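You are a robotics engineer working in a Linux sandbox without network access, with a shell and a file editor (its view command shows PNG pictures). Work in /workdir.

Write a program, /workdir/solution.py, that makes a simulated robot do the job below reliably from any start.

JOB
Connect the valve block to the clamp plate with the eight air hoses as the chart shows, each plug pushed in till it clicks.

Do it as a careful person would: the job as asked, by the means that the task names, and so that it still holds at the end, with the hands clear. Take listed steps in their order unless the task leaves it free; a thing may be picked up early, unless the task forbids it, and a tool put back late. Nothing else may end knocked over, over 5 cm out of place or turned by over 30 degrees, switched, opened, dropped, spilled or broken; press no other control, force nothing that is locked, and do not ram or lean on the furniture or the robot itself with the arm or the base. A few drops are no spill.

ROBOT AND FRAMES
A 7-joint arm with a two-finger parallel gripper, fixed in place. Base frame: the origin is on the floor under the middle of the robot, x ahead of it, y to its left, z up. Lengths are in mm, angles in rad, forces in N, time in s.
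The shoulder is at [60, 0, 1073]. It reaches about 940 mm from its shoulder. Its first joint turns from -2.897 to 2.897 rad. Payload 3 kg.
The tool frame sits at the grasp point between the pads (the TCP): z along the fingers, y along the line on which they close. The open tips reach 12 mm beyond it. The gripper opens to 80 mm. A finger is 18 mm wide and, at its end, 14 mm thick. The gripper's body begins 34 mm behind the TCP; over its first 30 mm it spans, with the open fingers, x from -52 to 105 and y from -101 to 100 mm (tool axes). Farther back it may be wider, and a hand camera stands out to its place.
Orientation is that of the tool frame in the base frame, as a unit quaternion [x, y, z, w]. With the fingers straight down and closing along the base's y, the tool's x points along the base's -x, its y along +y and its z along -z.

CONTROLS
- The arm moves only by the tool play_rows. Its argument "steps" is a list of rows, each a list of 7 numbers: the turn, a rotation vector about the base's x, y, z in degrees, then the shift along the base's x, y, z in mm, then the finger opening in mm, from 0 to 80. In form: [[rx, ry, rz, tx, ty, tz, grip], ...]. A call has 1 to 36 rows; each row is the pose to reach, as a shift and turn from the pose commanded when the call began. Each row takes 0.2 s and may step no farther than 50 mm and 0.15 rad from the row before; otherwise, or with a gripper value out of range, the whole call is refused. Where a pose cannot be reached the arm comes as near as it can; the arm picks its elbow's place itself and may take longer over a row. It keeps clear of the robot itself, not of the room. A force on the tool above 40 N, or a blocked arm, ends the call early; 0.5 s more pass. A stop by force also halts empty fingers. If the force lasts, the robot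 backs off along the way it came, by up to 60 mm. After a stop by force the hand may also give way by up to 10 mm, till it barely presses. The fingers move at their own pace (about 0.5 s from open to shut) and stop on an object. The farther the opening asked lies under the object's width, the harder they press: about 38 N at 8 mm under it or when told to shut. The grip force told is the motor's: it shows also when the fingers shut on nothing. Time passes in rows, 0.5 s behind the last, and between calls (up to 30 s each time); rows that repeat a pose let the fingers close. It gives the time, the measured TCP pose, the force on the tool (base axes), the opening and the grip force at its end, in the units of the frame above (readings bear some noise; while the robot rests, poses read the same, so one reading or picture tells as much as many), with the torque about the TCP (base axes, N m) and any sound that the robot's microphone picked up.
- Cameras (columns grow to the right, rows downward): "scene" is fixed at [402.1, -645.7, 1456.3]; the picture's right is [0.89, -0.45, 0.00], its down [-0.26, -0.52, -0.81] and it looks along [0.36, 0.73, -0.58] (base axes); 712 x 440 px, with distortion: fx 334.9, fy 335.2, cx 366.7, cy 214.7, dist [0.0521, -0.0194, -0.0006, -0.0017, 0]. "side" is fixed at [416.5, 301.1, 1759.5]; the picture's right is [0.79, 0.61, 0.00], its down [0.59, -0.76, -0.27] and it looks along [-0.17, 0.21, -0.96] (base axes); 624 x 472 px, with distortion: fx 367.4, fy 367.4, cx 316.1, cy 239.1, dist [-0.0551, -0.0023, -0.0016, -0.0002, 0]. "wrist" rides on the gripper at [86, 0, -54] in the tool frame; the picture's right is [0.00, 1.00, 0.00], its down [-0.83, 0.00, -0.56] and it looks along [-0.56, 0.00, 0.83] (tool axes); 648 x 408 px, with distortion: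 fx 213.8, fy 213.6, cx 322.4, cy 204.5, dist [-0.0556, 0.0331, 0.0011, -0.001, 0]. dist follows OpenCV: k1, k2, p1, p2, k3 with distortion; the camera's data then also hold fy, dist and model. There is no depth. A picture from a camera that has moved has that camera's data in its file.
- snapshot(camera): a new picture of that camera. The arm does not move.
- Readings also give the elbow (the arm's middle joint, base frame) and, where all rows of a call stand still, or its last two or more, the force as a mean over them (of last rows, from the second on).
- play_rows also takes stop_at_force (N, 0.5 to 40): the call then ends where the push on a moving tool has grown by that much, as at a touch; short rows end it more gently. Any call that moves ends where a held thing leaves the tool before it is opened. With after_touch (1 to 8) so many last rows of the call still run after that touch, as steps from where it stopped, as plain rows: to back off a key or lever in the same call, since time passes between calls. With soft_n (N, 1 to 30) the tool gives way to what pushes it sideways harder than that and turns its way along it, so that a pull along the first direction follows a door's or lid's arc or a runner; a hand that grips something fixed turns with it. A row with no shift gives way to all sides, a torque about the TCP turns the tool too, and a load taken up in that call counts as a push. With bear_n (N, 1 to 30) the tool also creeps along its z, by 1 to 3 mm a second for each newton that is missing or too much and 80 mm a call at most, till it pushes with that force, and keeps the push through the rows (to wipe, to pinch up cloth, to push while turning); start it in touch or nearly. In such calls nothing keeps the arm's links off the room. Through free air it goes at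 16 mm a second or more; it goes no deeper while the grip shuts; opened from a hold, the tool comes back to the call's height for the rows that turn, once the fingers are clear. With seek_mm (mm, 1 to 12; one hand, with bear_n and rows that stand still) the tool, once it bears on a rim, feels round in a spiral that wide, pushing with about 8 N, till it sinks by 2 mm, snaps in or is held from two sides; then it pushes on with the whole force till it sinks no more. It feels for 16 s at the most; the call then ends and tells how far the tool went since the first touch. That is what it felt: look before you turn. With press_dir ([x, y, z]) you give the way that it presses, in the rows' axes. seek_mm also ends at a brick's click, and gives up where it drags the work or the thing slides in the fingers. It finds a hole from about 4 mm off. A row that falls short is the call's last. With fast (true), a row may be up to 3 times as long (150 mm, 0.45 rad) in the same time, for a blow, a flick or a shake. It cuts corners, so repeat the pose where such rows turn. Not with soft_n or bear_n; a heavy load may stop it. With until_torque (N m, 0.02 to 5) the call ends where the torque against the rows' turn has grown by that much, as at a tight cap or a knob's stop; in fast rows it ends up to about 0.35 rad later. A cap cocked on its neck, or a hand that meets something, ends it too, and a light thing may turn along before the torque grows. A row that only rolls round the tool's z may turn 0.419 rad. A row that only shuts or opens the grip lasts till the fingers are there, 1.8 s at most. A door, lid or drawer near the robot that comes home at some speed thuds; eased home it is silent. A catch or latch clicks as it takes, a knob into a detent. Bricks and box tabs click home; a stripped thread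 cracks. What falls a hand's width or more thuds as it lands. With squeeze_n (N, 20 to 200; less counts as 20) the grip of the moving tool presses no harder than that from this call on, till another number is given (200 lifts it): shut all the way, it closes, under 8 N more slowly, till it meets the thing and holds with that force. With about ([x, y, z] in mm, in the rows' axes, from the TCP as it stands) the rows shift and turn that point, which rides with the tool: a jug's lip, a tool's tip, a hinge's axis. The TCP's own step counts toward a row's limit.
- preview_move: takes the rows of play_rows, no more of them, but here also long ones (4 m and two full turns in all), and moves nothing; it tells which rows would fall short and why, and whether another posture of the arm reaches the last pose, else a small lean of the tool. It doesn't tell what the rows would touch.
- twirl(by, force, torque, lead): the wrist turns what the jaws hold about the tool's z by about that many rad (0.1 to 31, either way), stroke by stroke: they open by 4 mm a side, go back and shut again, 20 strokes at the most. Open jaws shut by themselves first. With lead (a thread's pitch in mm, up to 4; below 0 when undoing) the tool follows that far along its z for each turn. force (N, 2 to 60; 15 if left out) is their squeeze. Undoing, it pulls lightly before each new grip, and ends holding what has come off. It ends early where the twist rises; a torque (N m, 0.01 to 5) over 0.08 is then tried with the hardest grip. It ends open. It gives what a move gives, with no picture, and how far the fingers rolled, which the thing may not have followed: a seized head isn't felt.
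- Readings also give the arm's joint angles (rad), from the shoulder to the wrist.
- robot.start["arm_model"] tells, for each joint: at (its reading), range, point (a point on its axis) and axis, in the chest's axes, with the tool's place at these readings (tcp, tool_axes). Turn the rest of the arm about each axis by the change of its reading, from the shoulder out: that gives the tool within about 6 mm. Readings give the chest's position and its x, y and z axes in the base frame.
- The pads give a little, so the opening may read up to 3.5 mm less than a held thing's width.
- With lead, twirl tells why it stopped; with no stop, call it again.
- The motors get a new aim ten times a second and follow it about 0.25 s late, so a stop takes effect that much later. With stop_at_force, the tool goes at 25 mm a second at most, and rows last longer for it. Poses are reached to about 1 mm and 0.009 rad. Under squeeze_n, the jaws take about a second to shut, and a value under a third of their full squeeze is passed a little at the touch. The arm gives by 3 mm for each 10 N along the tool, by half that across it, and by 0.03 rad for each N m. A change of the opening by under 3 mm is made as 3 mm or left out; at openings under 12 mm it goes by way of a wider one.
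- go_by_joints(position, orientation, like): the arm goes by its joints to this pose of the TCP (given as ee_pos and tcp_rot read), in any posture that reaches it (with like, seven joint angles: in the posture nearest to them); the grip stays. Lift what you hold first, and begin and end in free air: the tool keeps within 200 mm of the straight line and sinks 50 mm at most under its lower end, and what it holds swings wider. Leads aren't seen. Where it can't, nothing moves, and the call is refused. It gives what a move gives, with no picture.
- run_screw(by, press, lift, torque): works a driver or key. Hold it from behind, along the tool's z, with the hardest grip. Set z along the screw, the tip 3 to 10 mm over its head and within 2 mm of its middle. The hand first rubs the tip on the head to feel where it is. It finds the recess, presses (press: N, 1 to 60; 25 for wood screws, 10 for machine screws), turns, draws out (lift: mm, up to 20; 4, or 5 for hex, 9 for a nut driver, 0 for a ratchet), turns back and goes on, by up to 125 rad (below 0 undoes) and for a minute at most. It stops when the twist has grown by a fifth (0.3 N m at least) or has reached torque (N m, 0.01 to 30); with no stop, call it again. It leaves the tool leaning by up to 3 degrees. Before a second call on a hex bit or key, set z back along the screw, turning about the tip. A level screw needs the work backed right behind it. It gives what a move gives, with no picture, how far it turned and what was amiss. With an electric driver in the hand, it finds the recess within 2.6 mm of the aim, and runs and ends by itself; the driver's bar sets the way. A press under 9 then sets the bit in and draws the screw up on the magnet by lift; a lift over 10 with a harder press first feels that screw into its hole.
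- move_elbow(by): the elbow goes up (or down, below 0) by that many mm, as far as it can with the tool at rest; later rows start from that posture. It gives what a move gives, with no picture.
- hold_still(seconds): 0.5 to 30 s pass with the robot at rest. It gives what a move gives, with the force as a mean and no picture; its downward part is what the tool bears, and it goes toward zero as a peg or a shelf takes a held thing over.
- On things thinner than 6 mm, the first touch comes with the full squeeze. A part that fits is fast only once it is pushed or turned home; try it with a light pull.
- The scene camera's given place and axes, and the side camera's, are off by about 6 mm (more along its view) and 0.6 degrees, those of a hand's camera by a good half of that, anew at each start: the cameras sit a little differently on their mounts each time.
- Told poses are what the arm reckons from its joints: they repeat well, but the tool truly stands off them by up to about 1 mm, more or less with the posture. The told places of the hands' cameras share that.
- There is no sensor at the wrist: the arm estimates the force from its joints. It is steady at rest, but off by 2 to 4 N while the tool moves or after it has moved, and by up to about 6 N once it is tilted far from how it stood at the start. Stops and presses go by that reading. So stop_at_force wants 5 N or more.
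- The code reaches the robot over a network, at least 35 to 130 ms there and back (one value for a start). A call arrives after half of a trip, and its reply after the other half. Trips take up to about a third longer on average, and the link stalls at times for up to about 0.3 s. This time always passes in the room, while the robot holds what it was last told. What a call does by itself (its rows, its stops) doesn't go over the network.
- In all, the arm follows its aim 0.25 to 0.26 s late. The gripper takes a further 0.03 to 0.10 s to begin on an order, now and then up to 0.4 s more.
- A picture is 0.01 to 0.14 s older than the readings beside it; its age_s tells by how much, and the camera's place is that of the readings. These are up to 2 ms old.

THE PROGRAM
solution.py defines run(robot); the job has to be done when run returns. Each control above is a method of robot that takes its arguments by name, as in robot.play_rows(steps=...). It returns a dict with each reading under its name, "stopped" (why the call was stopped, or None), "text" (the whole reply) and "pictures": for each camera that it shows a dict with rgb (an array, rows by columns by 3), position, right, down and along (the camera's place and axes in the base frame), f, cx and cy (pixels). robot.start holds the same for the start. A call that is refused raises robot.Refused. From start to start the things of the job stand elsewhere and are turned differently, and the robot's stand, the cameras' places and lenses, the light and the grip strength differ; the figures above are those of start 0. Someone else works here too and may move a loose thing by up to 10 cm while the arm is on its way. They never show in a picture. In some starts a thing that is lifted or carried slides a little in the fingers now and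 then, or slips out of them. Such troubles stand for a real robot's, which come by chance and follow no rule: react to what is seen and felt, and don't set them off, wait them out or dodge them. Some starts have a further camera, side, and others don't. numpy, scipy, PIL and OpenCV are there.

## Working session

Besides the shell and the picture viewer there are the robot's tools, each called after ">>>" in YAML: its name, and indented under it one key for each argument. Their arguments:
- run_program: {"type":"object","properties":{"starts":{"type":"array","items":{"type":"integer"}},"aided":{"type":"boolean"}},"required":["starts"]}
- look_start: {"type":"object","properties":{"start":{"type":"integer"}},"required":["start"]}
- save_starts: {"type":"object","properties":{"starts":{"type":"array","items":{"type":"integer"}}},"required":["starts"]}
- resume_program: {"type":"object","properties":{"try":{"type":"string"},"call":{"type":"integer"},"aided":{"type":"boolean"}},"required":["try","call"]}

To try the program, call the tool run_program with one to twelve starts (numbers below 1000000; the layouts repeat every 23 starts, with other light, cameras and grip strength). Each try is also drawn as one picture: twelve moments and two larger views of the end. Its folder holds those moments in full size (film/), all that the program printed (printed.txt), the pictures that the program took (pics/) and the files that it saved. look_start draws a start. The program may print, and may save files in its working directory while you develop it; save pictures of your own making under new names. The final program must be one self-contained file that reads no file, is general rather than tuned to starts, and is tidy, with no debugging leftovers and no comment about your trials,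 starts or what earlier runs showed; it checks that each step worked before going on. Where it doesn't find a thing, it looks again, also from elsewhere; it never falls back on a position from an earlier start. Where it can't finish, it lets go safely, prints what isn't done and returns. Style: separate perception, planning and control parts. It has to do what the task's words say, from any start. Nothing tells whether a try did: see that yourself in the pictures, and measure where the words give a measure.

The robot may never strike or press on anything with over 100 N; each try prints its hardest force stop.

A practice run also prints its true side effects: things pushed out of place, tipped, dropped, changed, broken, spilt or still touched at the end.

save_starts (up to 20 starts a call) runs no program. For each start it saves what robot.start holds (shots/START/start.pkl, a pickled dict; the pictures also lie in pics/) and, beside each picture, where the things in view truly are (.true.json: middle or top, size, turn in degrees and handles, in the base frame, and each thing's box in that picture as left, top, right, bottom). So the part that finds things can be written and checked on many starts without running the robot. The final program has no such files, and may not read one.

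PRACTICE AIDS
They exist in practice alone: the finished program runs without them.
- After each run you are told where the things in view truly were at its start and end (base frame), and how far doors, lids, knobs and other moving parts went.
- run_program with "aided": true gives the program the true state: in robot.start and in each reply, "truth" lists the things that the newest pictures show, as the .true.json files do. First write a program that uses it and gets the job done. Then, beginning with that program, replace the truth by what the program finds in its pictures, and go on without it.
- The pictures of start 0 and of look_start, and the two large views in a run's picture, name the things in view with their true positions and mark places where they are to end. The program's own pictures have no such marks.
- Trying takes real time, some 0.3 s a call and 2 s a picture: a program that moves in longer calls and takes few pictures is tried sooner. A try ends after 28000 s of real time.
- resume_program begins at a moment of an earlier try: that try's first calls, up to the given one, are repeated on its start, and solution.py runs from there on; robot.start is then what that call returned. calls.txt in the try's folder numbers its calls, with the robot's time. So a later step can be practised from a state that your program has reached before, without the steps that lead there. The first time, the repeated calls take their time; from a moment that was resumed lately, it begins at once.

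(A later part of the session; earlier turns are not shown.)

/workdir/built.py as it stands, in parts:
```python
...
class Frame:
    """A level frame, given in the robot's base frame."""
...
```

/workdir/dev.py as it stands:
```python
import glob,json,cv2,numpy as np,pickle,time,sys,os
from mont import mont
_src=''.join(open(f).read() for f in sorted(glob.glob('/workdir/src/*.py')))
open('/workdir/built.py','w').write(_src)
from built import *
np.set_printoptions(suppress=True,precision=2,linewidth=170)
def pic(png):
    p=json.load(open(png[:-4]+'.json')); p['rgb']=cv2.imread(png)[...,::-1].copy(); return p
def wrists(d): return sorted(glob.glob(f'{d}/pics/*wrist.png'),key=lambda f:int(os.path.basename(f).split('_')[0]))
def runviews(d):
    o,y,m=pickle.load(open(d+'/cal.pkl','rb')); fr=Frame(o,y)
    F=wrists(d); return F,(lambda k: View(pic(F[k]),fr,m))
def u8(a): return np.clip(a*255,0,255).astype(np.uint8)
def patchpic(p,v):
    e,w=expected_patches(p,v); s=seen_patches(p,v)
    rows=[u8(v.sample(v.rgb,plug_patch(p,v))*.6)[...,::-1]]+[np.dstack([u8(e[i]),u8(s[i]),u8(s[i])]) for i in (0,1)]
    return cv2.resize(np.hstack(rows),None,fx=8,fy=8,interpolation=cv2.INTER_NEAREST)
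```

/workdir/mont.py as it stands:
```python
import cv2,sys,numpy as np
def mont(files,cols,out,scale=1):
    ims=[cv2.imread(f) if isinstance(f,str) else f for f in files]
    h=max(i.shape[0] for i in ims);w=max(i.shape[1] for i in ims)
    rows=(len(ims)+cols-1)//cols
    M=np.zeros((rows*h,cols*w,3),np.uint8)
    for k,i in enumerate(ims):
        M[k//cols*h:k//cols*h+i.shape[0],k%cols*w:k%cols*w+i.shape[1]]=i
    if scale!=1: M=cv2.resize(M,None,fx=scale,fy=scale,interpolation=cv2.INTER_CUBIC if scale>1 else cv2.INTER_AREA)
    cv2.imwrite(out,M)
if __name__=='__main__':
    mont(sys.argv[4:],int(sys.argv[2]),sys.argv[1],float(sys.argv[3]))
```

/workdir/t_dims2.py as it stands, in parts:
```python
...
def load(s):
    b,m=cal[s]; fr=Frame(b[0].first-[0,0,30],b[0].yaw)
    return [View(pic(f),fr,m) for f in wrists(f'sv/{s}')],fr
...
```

View /workdir/v/o1.png

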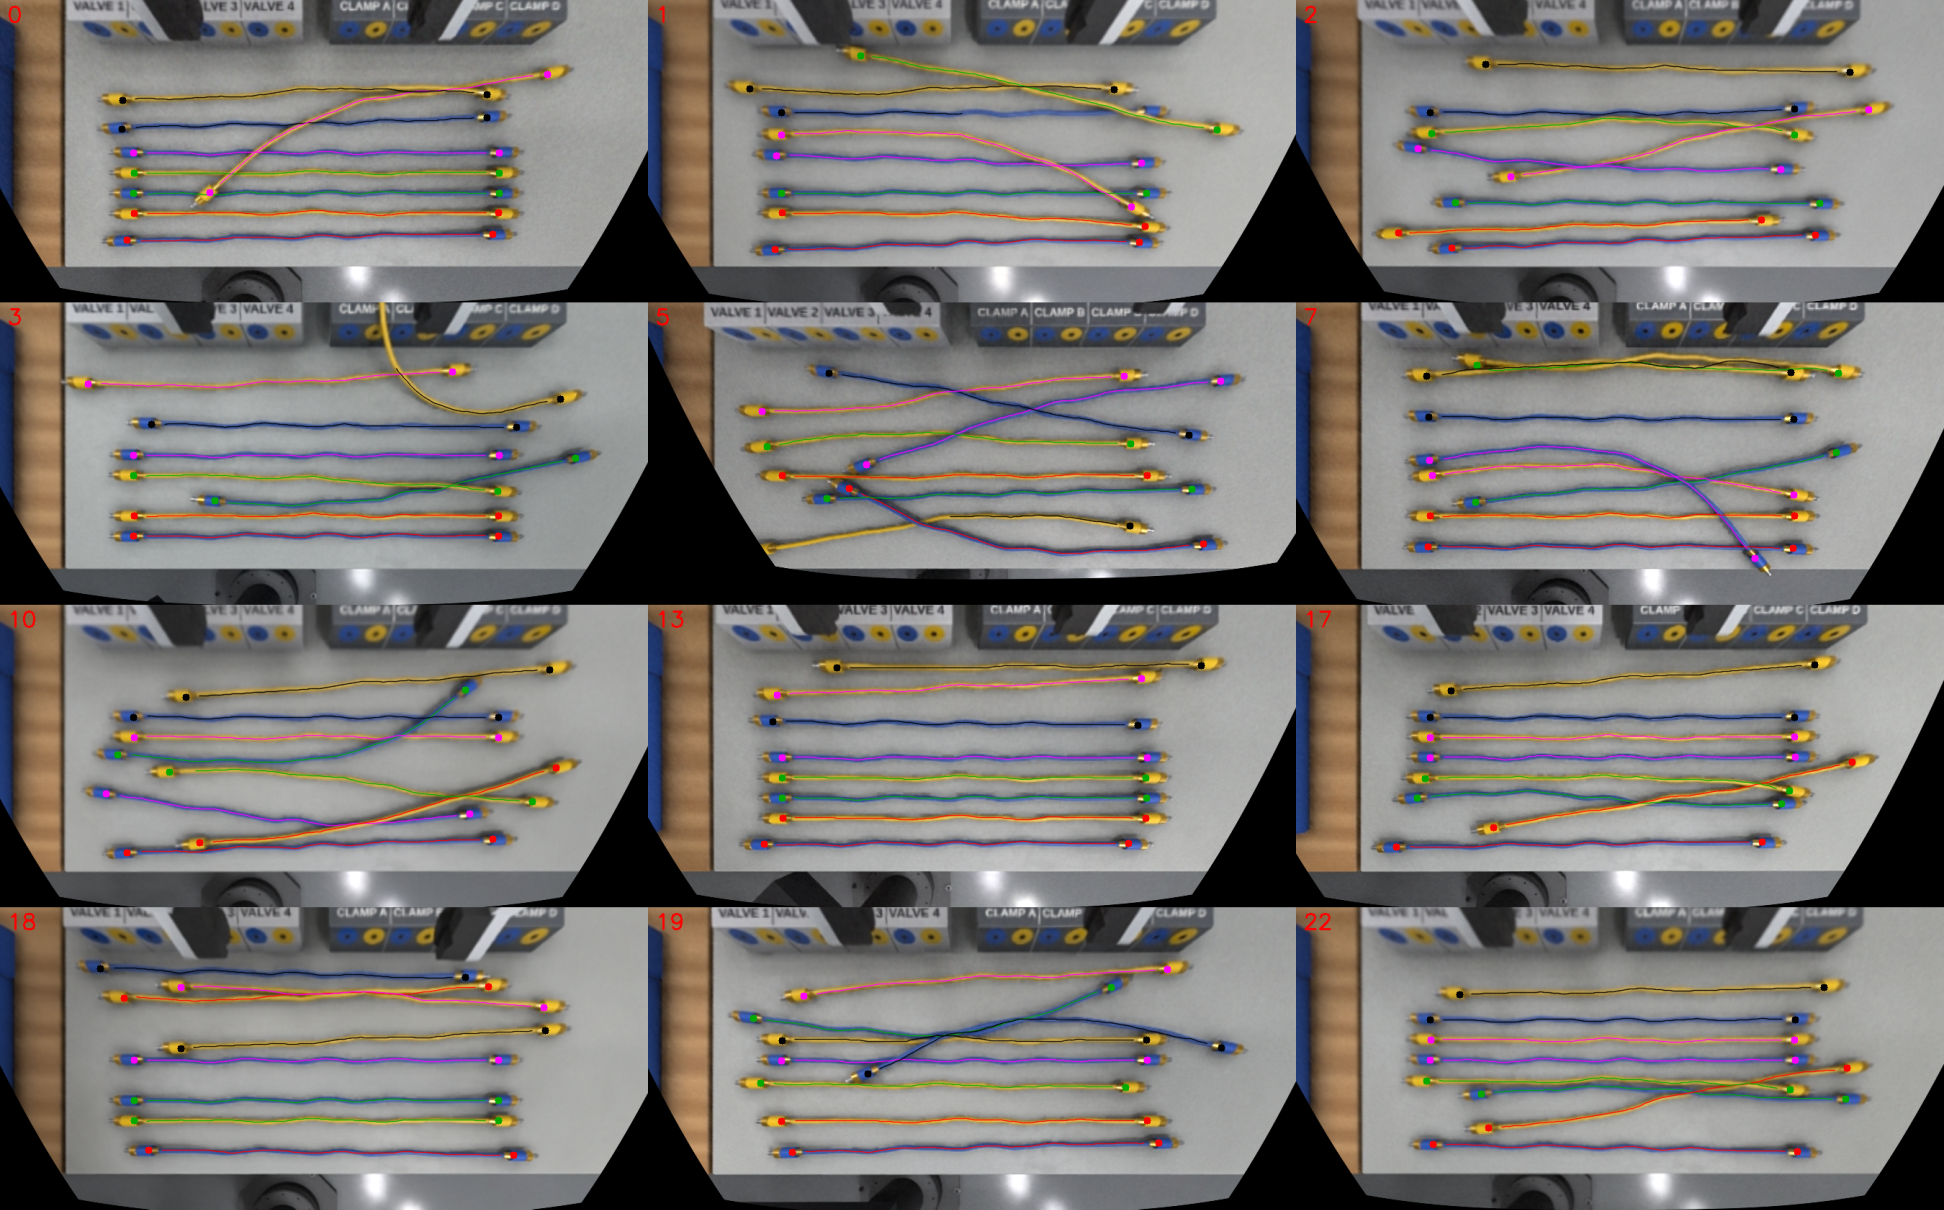

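View /workdir/v/o2.png

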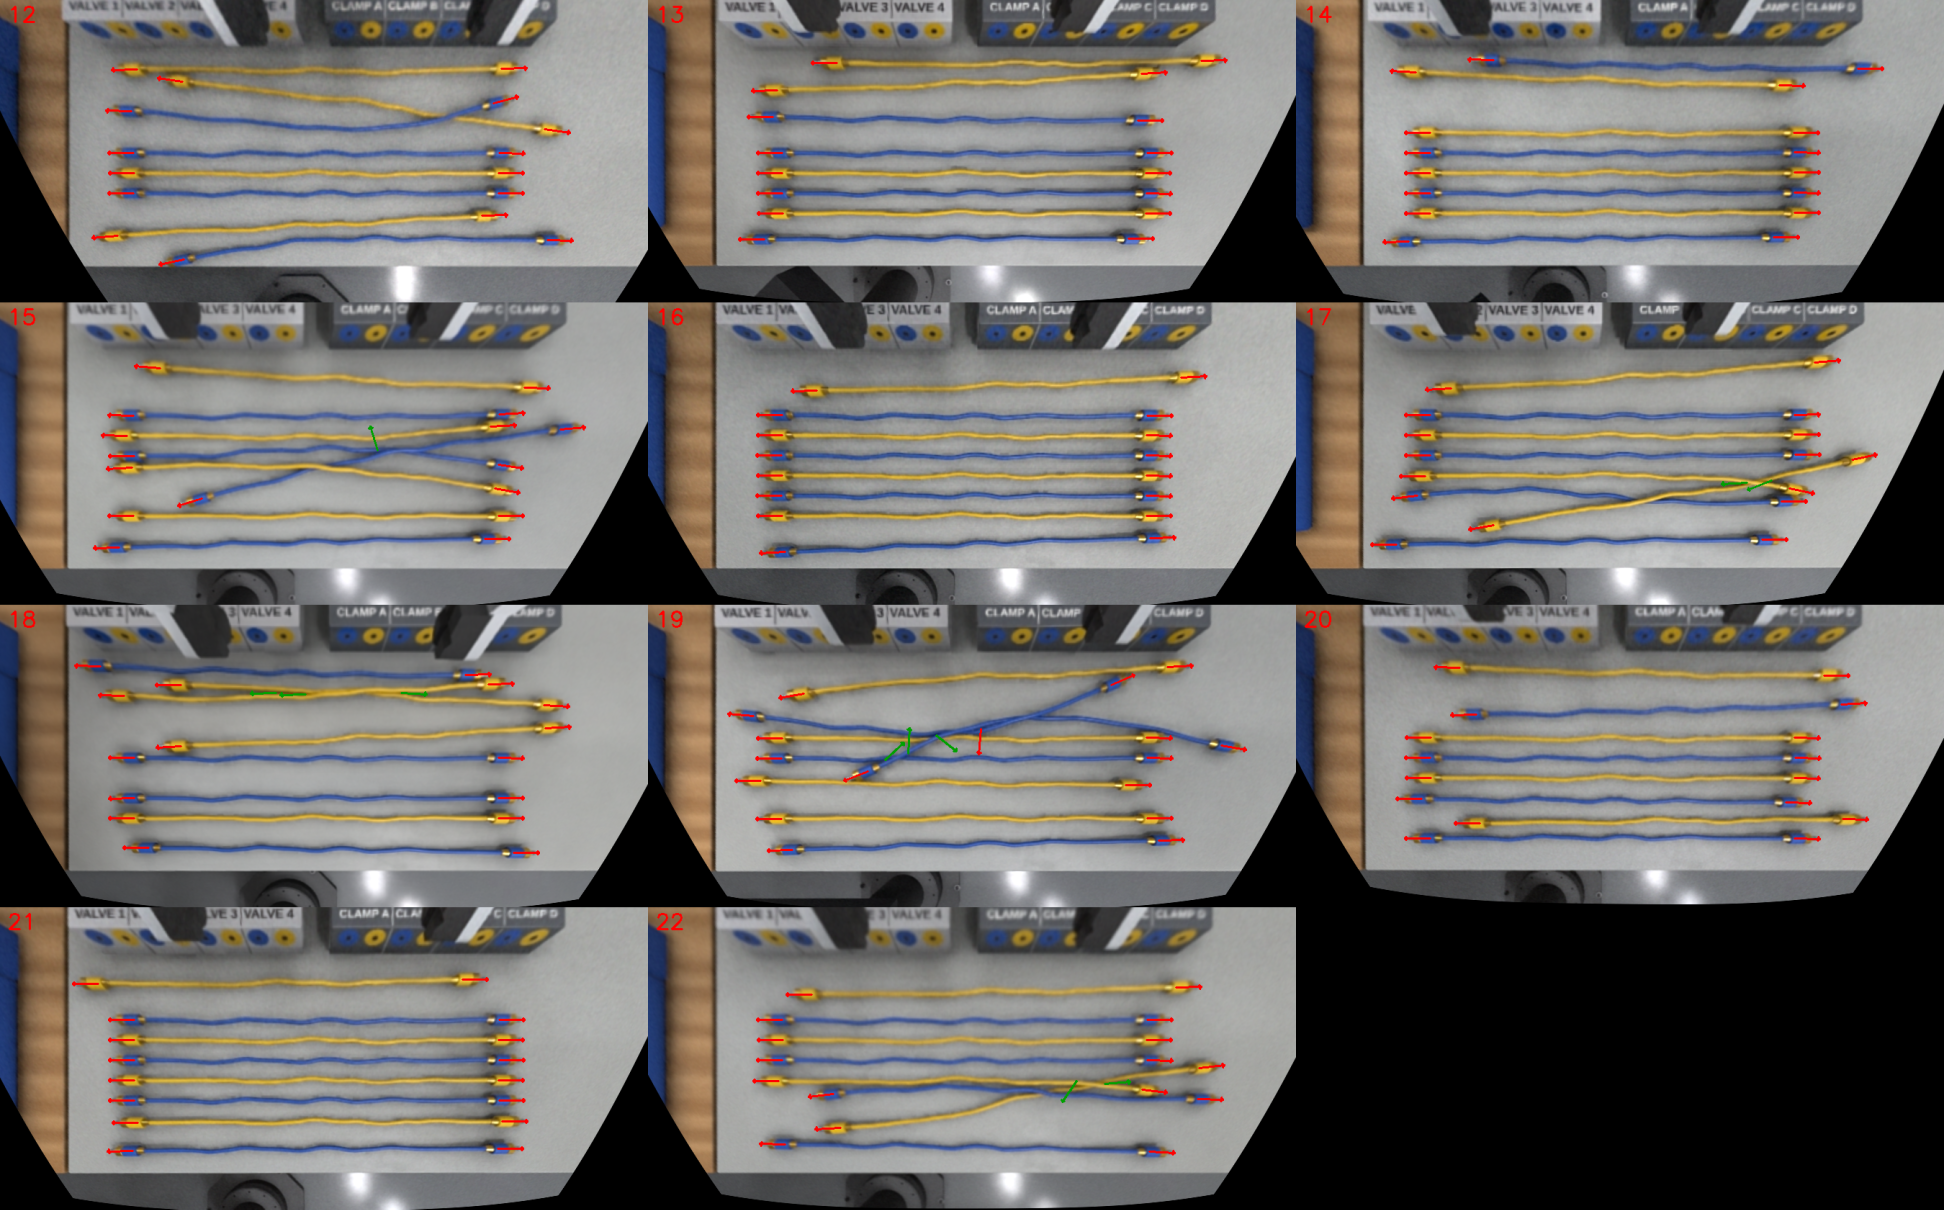

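```bash
cd /workdir && python3 - <<'E'
from dev import *
F=wrists('sv/3'); print(len(F))
mont(['runs/011_start3/pics/000_scene.png',F[2],F[3],F[4],F[5],F[6]],3,'v/m.png',0.9)
b,m=pickle.load(open('cal.pkl','rb'))[3]; fr=Frame(b[0].first-[0,0,30],b[0].yaw)
import json
for f in glob.glob('shots/3/pics/*true.json')[:1]:
    T=json.load(open(f))
    for t in (T if isinstance(T,list) else T['things']): print(str(t)[:330])
print(fr)
E
```

```text
14
{'name': 'blue air hose', 'centre': [430.0, 104.0, 744.0], 'corners': [[262.0, 273.0, 747.0], [262.0, 273.0, 747.0], [598.0, -64.0, 747.0], [598.0, -64.0, 747.0]], 'top_z': 748.0, 'box': [142, 12, 286, 221]}
{'name': 'blue hose plug', 'centre': [246.0, 288.0, 747.0], 'size': [15.0, 15.0, 48.0], 'yaw': -135.0, 'tilt': 90, 'foot_top_z': [740.0, 755.0], 'box': [282, -24, 312, 19]}
{'name': 'blue hose plug', 'centre': [614.0, -79.0, 747.0], 'size': [15.0, 15.0, 48.0], 'yaw': -136.0, 'tilt': 90, 'foot_top_z': [740.0, 755.0], 'box': [136, 219, 149, 232]}
{'name': 'yellow air hose', 'centre': [450.0, 124.0, 744.0], 'corners': [[281.0, 293.0, 747.0], [281.0, 293.0, 747.0], [618.0, -44.0, 747.0], [618.0, -44.0, 747.0]], 'top_z': 748.0, 'box': [157, 34, 302, 229]}
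{'name': 'yellow hose plug', 'centre': [266.0, 308.0, 747.0], 'size': [15.0, 15.0, 48.0], 'yaw': -137.0, 'tilt': 90, 'foot_top_z': [740.0, 755.0], 'box': [299, 0, 328, 38]}
{'name': 'yellow hose plug', 'centre': [634.0, -60.0, 747.0], 'size': [15.0, 15.0, 48.0], 'yaw': -137.0, 'tilt': 90, 'foot_top_z': [740.0, 755.0], 'box': [149, 226, 162, 239]}
{'name': 'blue air hose', 'centre': [553.0, 71.0, 744.0], 'corners': [[375.0, 227.0, 747.0], [375.0, 227.0, 747.0], [748.0, -65.0, 747.0], [748.0, -65.0, 747.0]], 'top_z': 747.0, 'box': [172, 110, 263, 267]}
{'name': 'blue hose plug', 'centre': [360.0, 244.0, 747.0], 'size': [15.0, 15.0, 48.0], 'yaw': 41.0, 'tilt': 90, 'foot_top_z': [738.0, 757.0], 'box': [260, 87, 284, 113]}
{'name': 'blue hose plug', 'centre': [766.0, -76.0, 747.0], 'size': [15.0, 15.0, 48.0], 'yaw': -122.0, 'tilt': 90, 'foot_top_z': [738.0, 757.0], 'box': [167, 266, 175, 277]}
{'name': 'yellow air hose', 'centre': [484.0, 160.0, 745.0], 'corners': [[320.0, 333.0, 747.0], [642.0, -17.0, 749.0], [642.0, -17.0, 749.0], [320.0, 333.0, 747.0]], 'top_z': 750.0, 'box': [173, 69, 332, 237]}
{'name': 'yellow hose plug', 'centre': [305.0, 349.0, 747.0], 'size': [15.0, 15.0, 48.0], 'yaw': 44.0, 'tilt': 90, 'foot_top_z': [738.0, 757.0], 'box': [329, 40, 357, 73]}
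{'name': 'yellow hose plug', 'centre': [656.0, -34.0, 748.0], 'size': [15.0, 15.0, 48.0], 'yaw': -132.0, 'tilt': 87, 'foot_top_z': [737.0, 759.0], 'box': [164, 234, 176, 246]}
{'name': 'blue air hose', 'centre': [509.0, 184.0, 744.0], 'corners': [[341.0, 352.0, 747.0], [341.0, 352.0, 747.0], [678.0, 16.0, 747.0], [678.0, 16.0, 747.0]], 'top_z': 748.0, 'box': [193, 85, 345, 248]}
{'name': 'blue hose plug', 'centre': [325.0, 368.0, 747.0], 'size': [15.0, 15.0, 48.0], 'yaw': -140.0, 'tilt': 90, 'foot_top_z': [740.0, 755.0], 'box': [342, 58, 370, 88]}
{'name': 'blue hose plug', 'centre': [693.0, 0.0, 747.0], 'size': [15.0, 15.0, 48.0], 'yaw': -154.0, 'tilt': 90, 'foot_top_z': [740.0, 755.0], 'box': [184, 245, 196, 257]}
{'name': 'yellow air hose', 'centre': [717.0, 177.0, 768.0], 'corners': [[703.0, 269.0, 797.0], [686.0, 94.0, 750.0], [791.0, 9.0, 747.0], [826.0, 303.0, 763.0]], 'top_z': 797.0, 'box': [205, 244, 317, 292]}
Frame(origin=array([419.84, 487.46, 740.33]), yaw=np.float64(-44.962651392043824))
```

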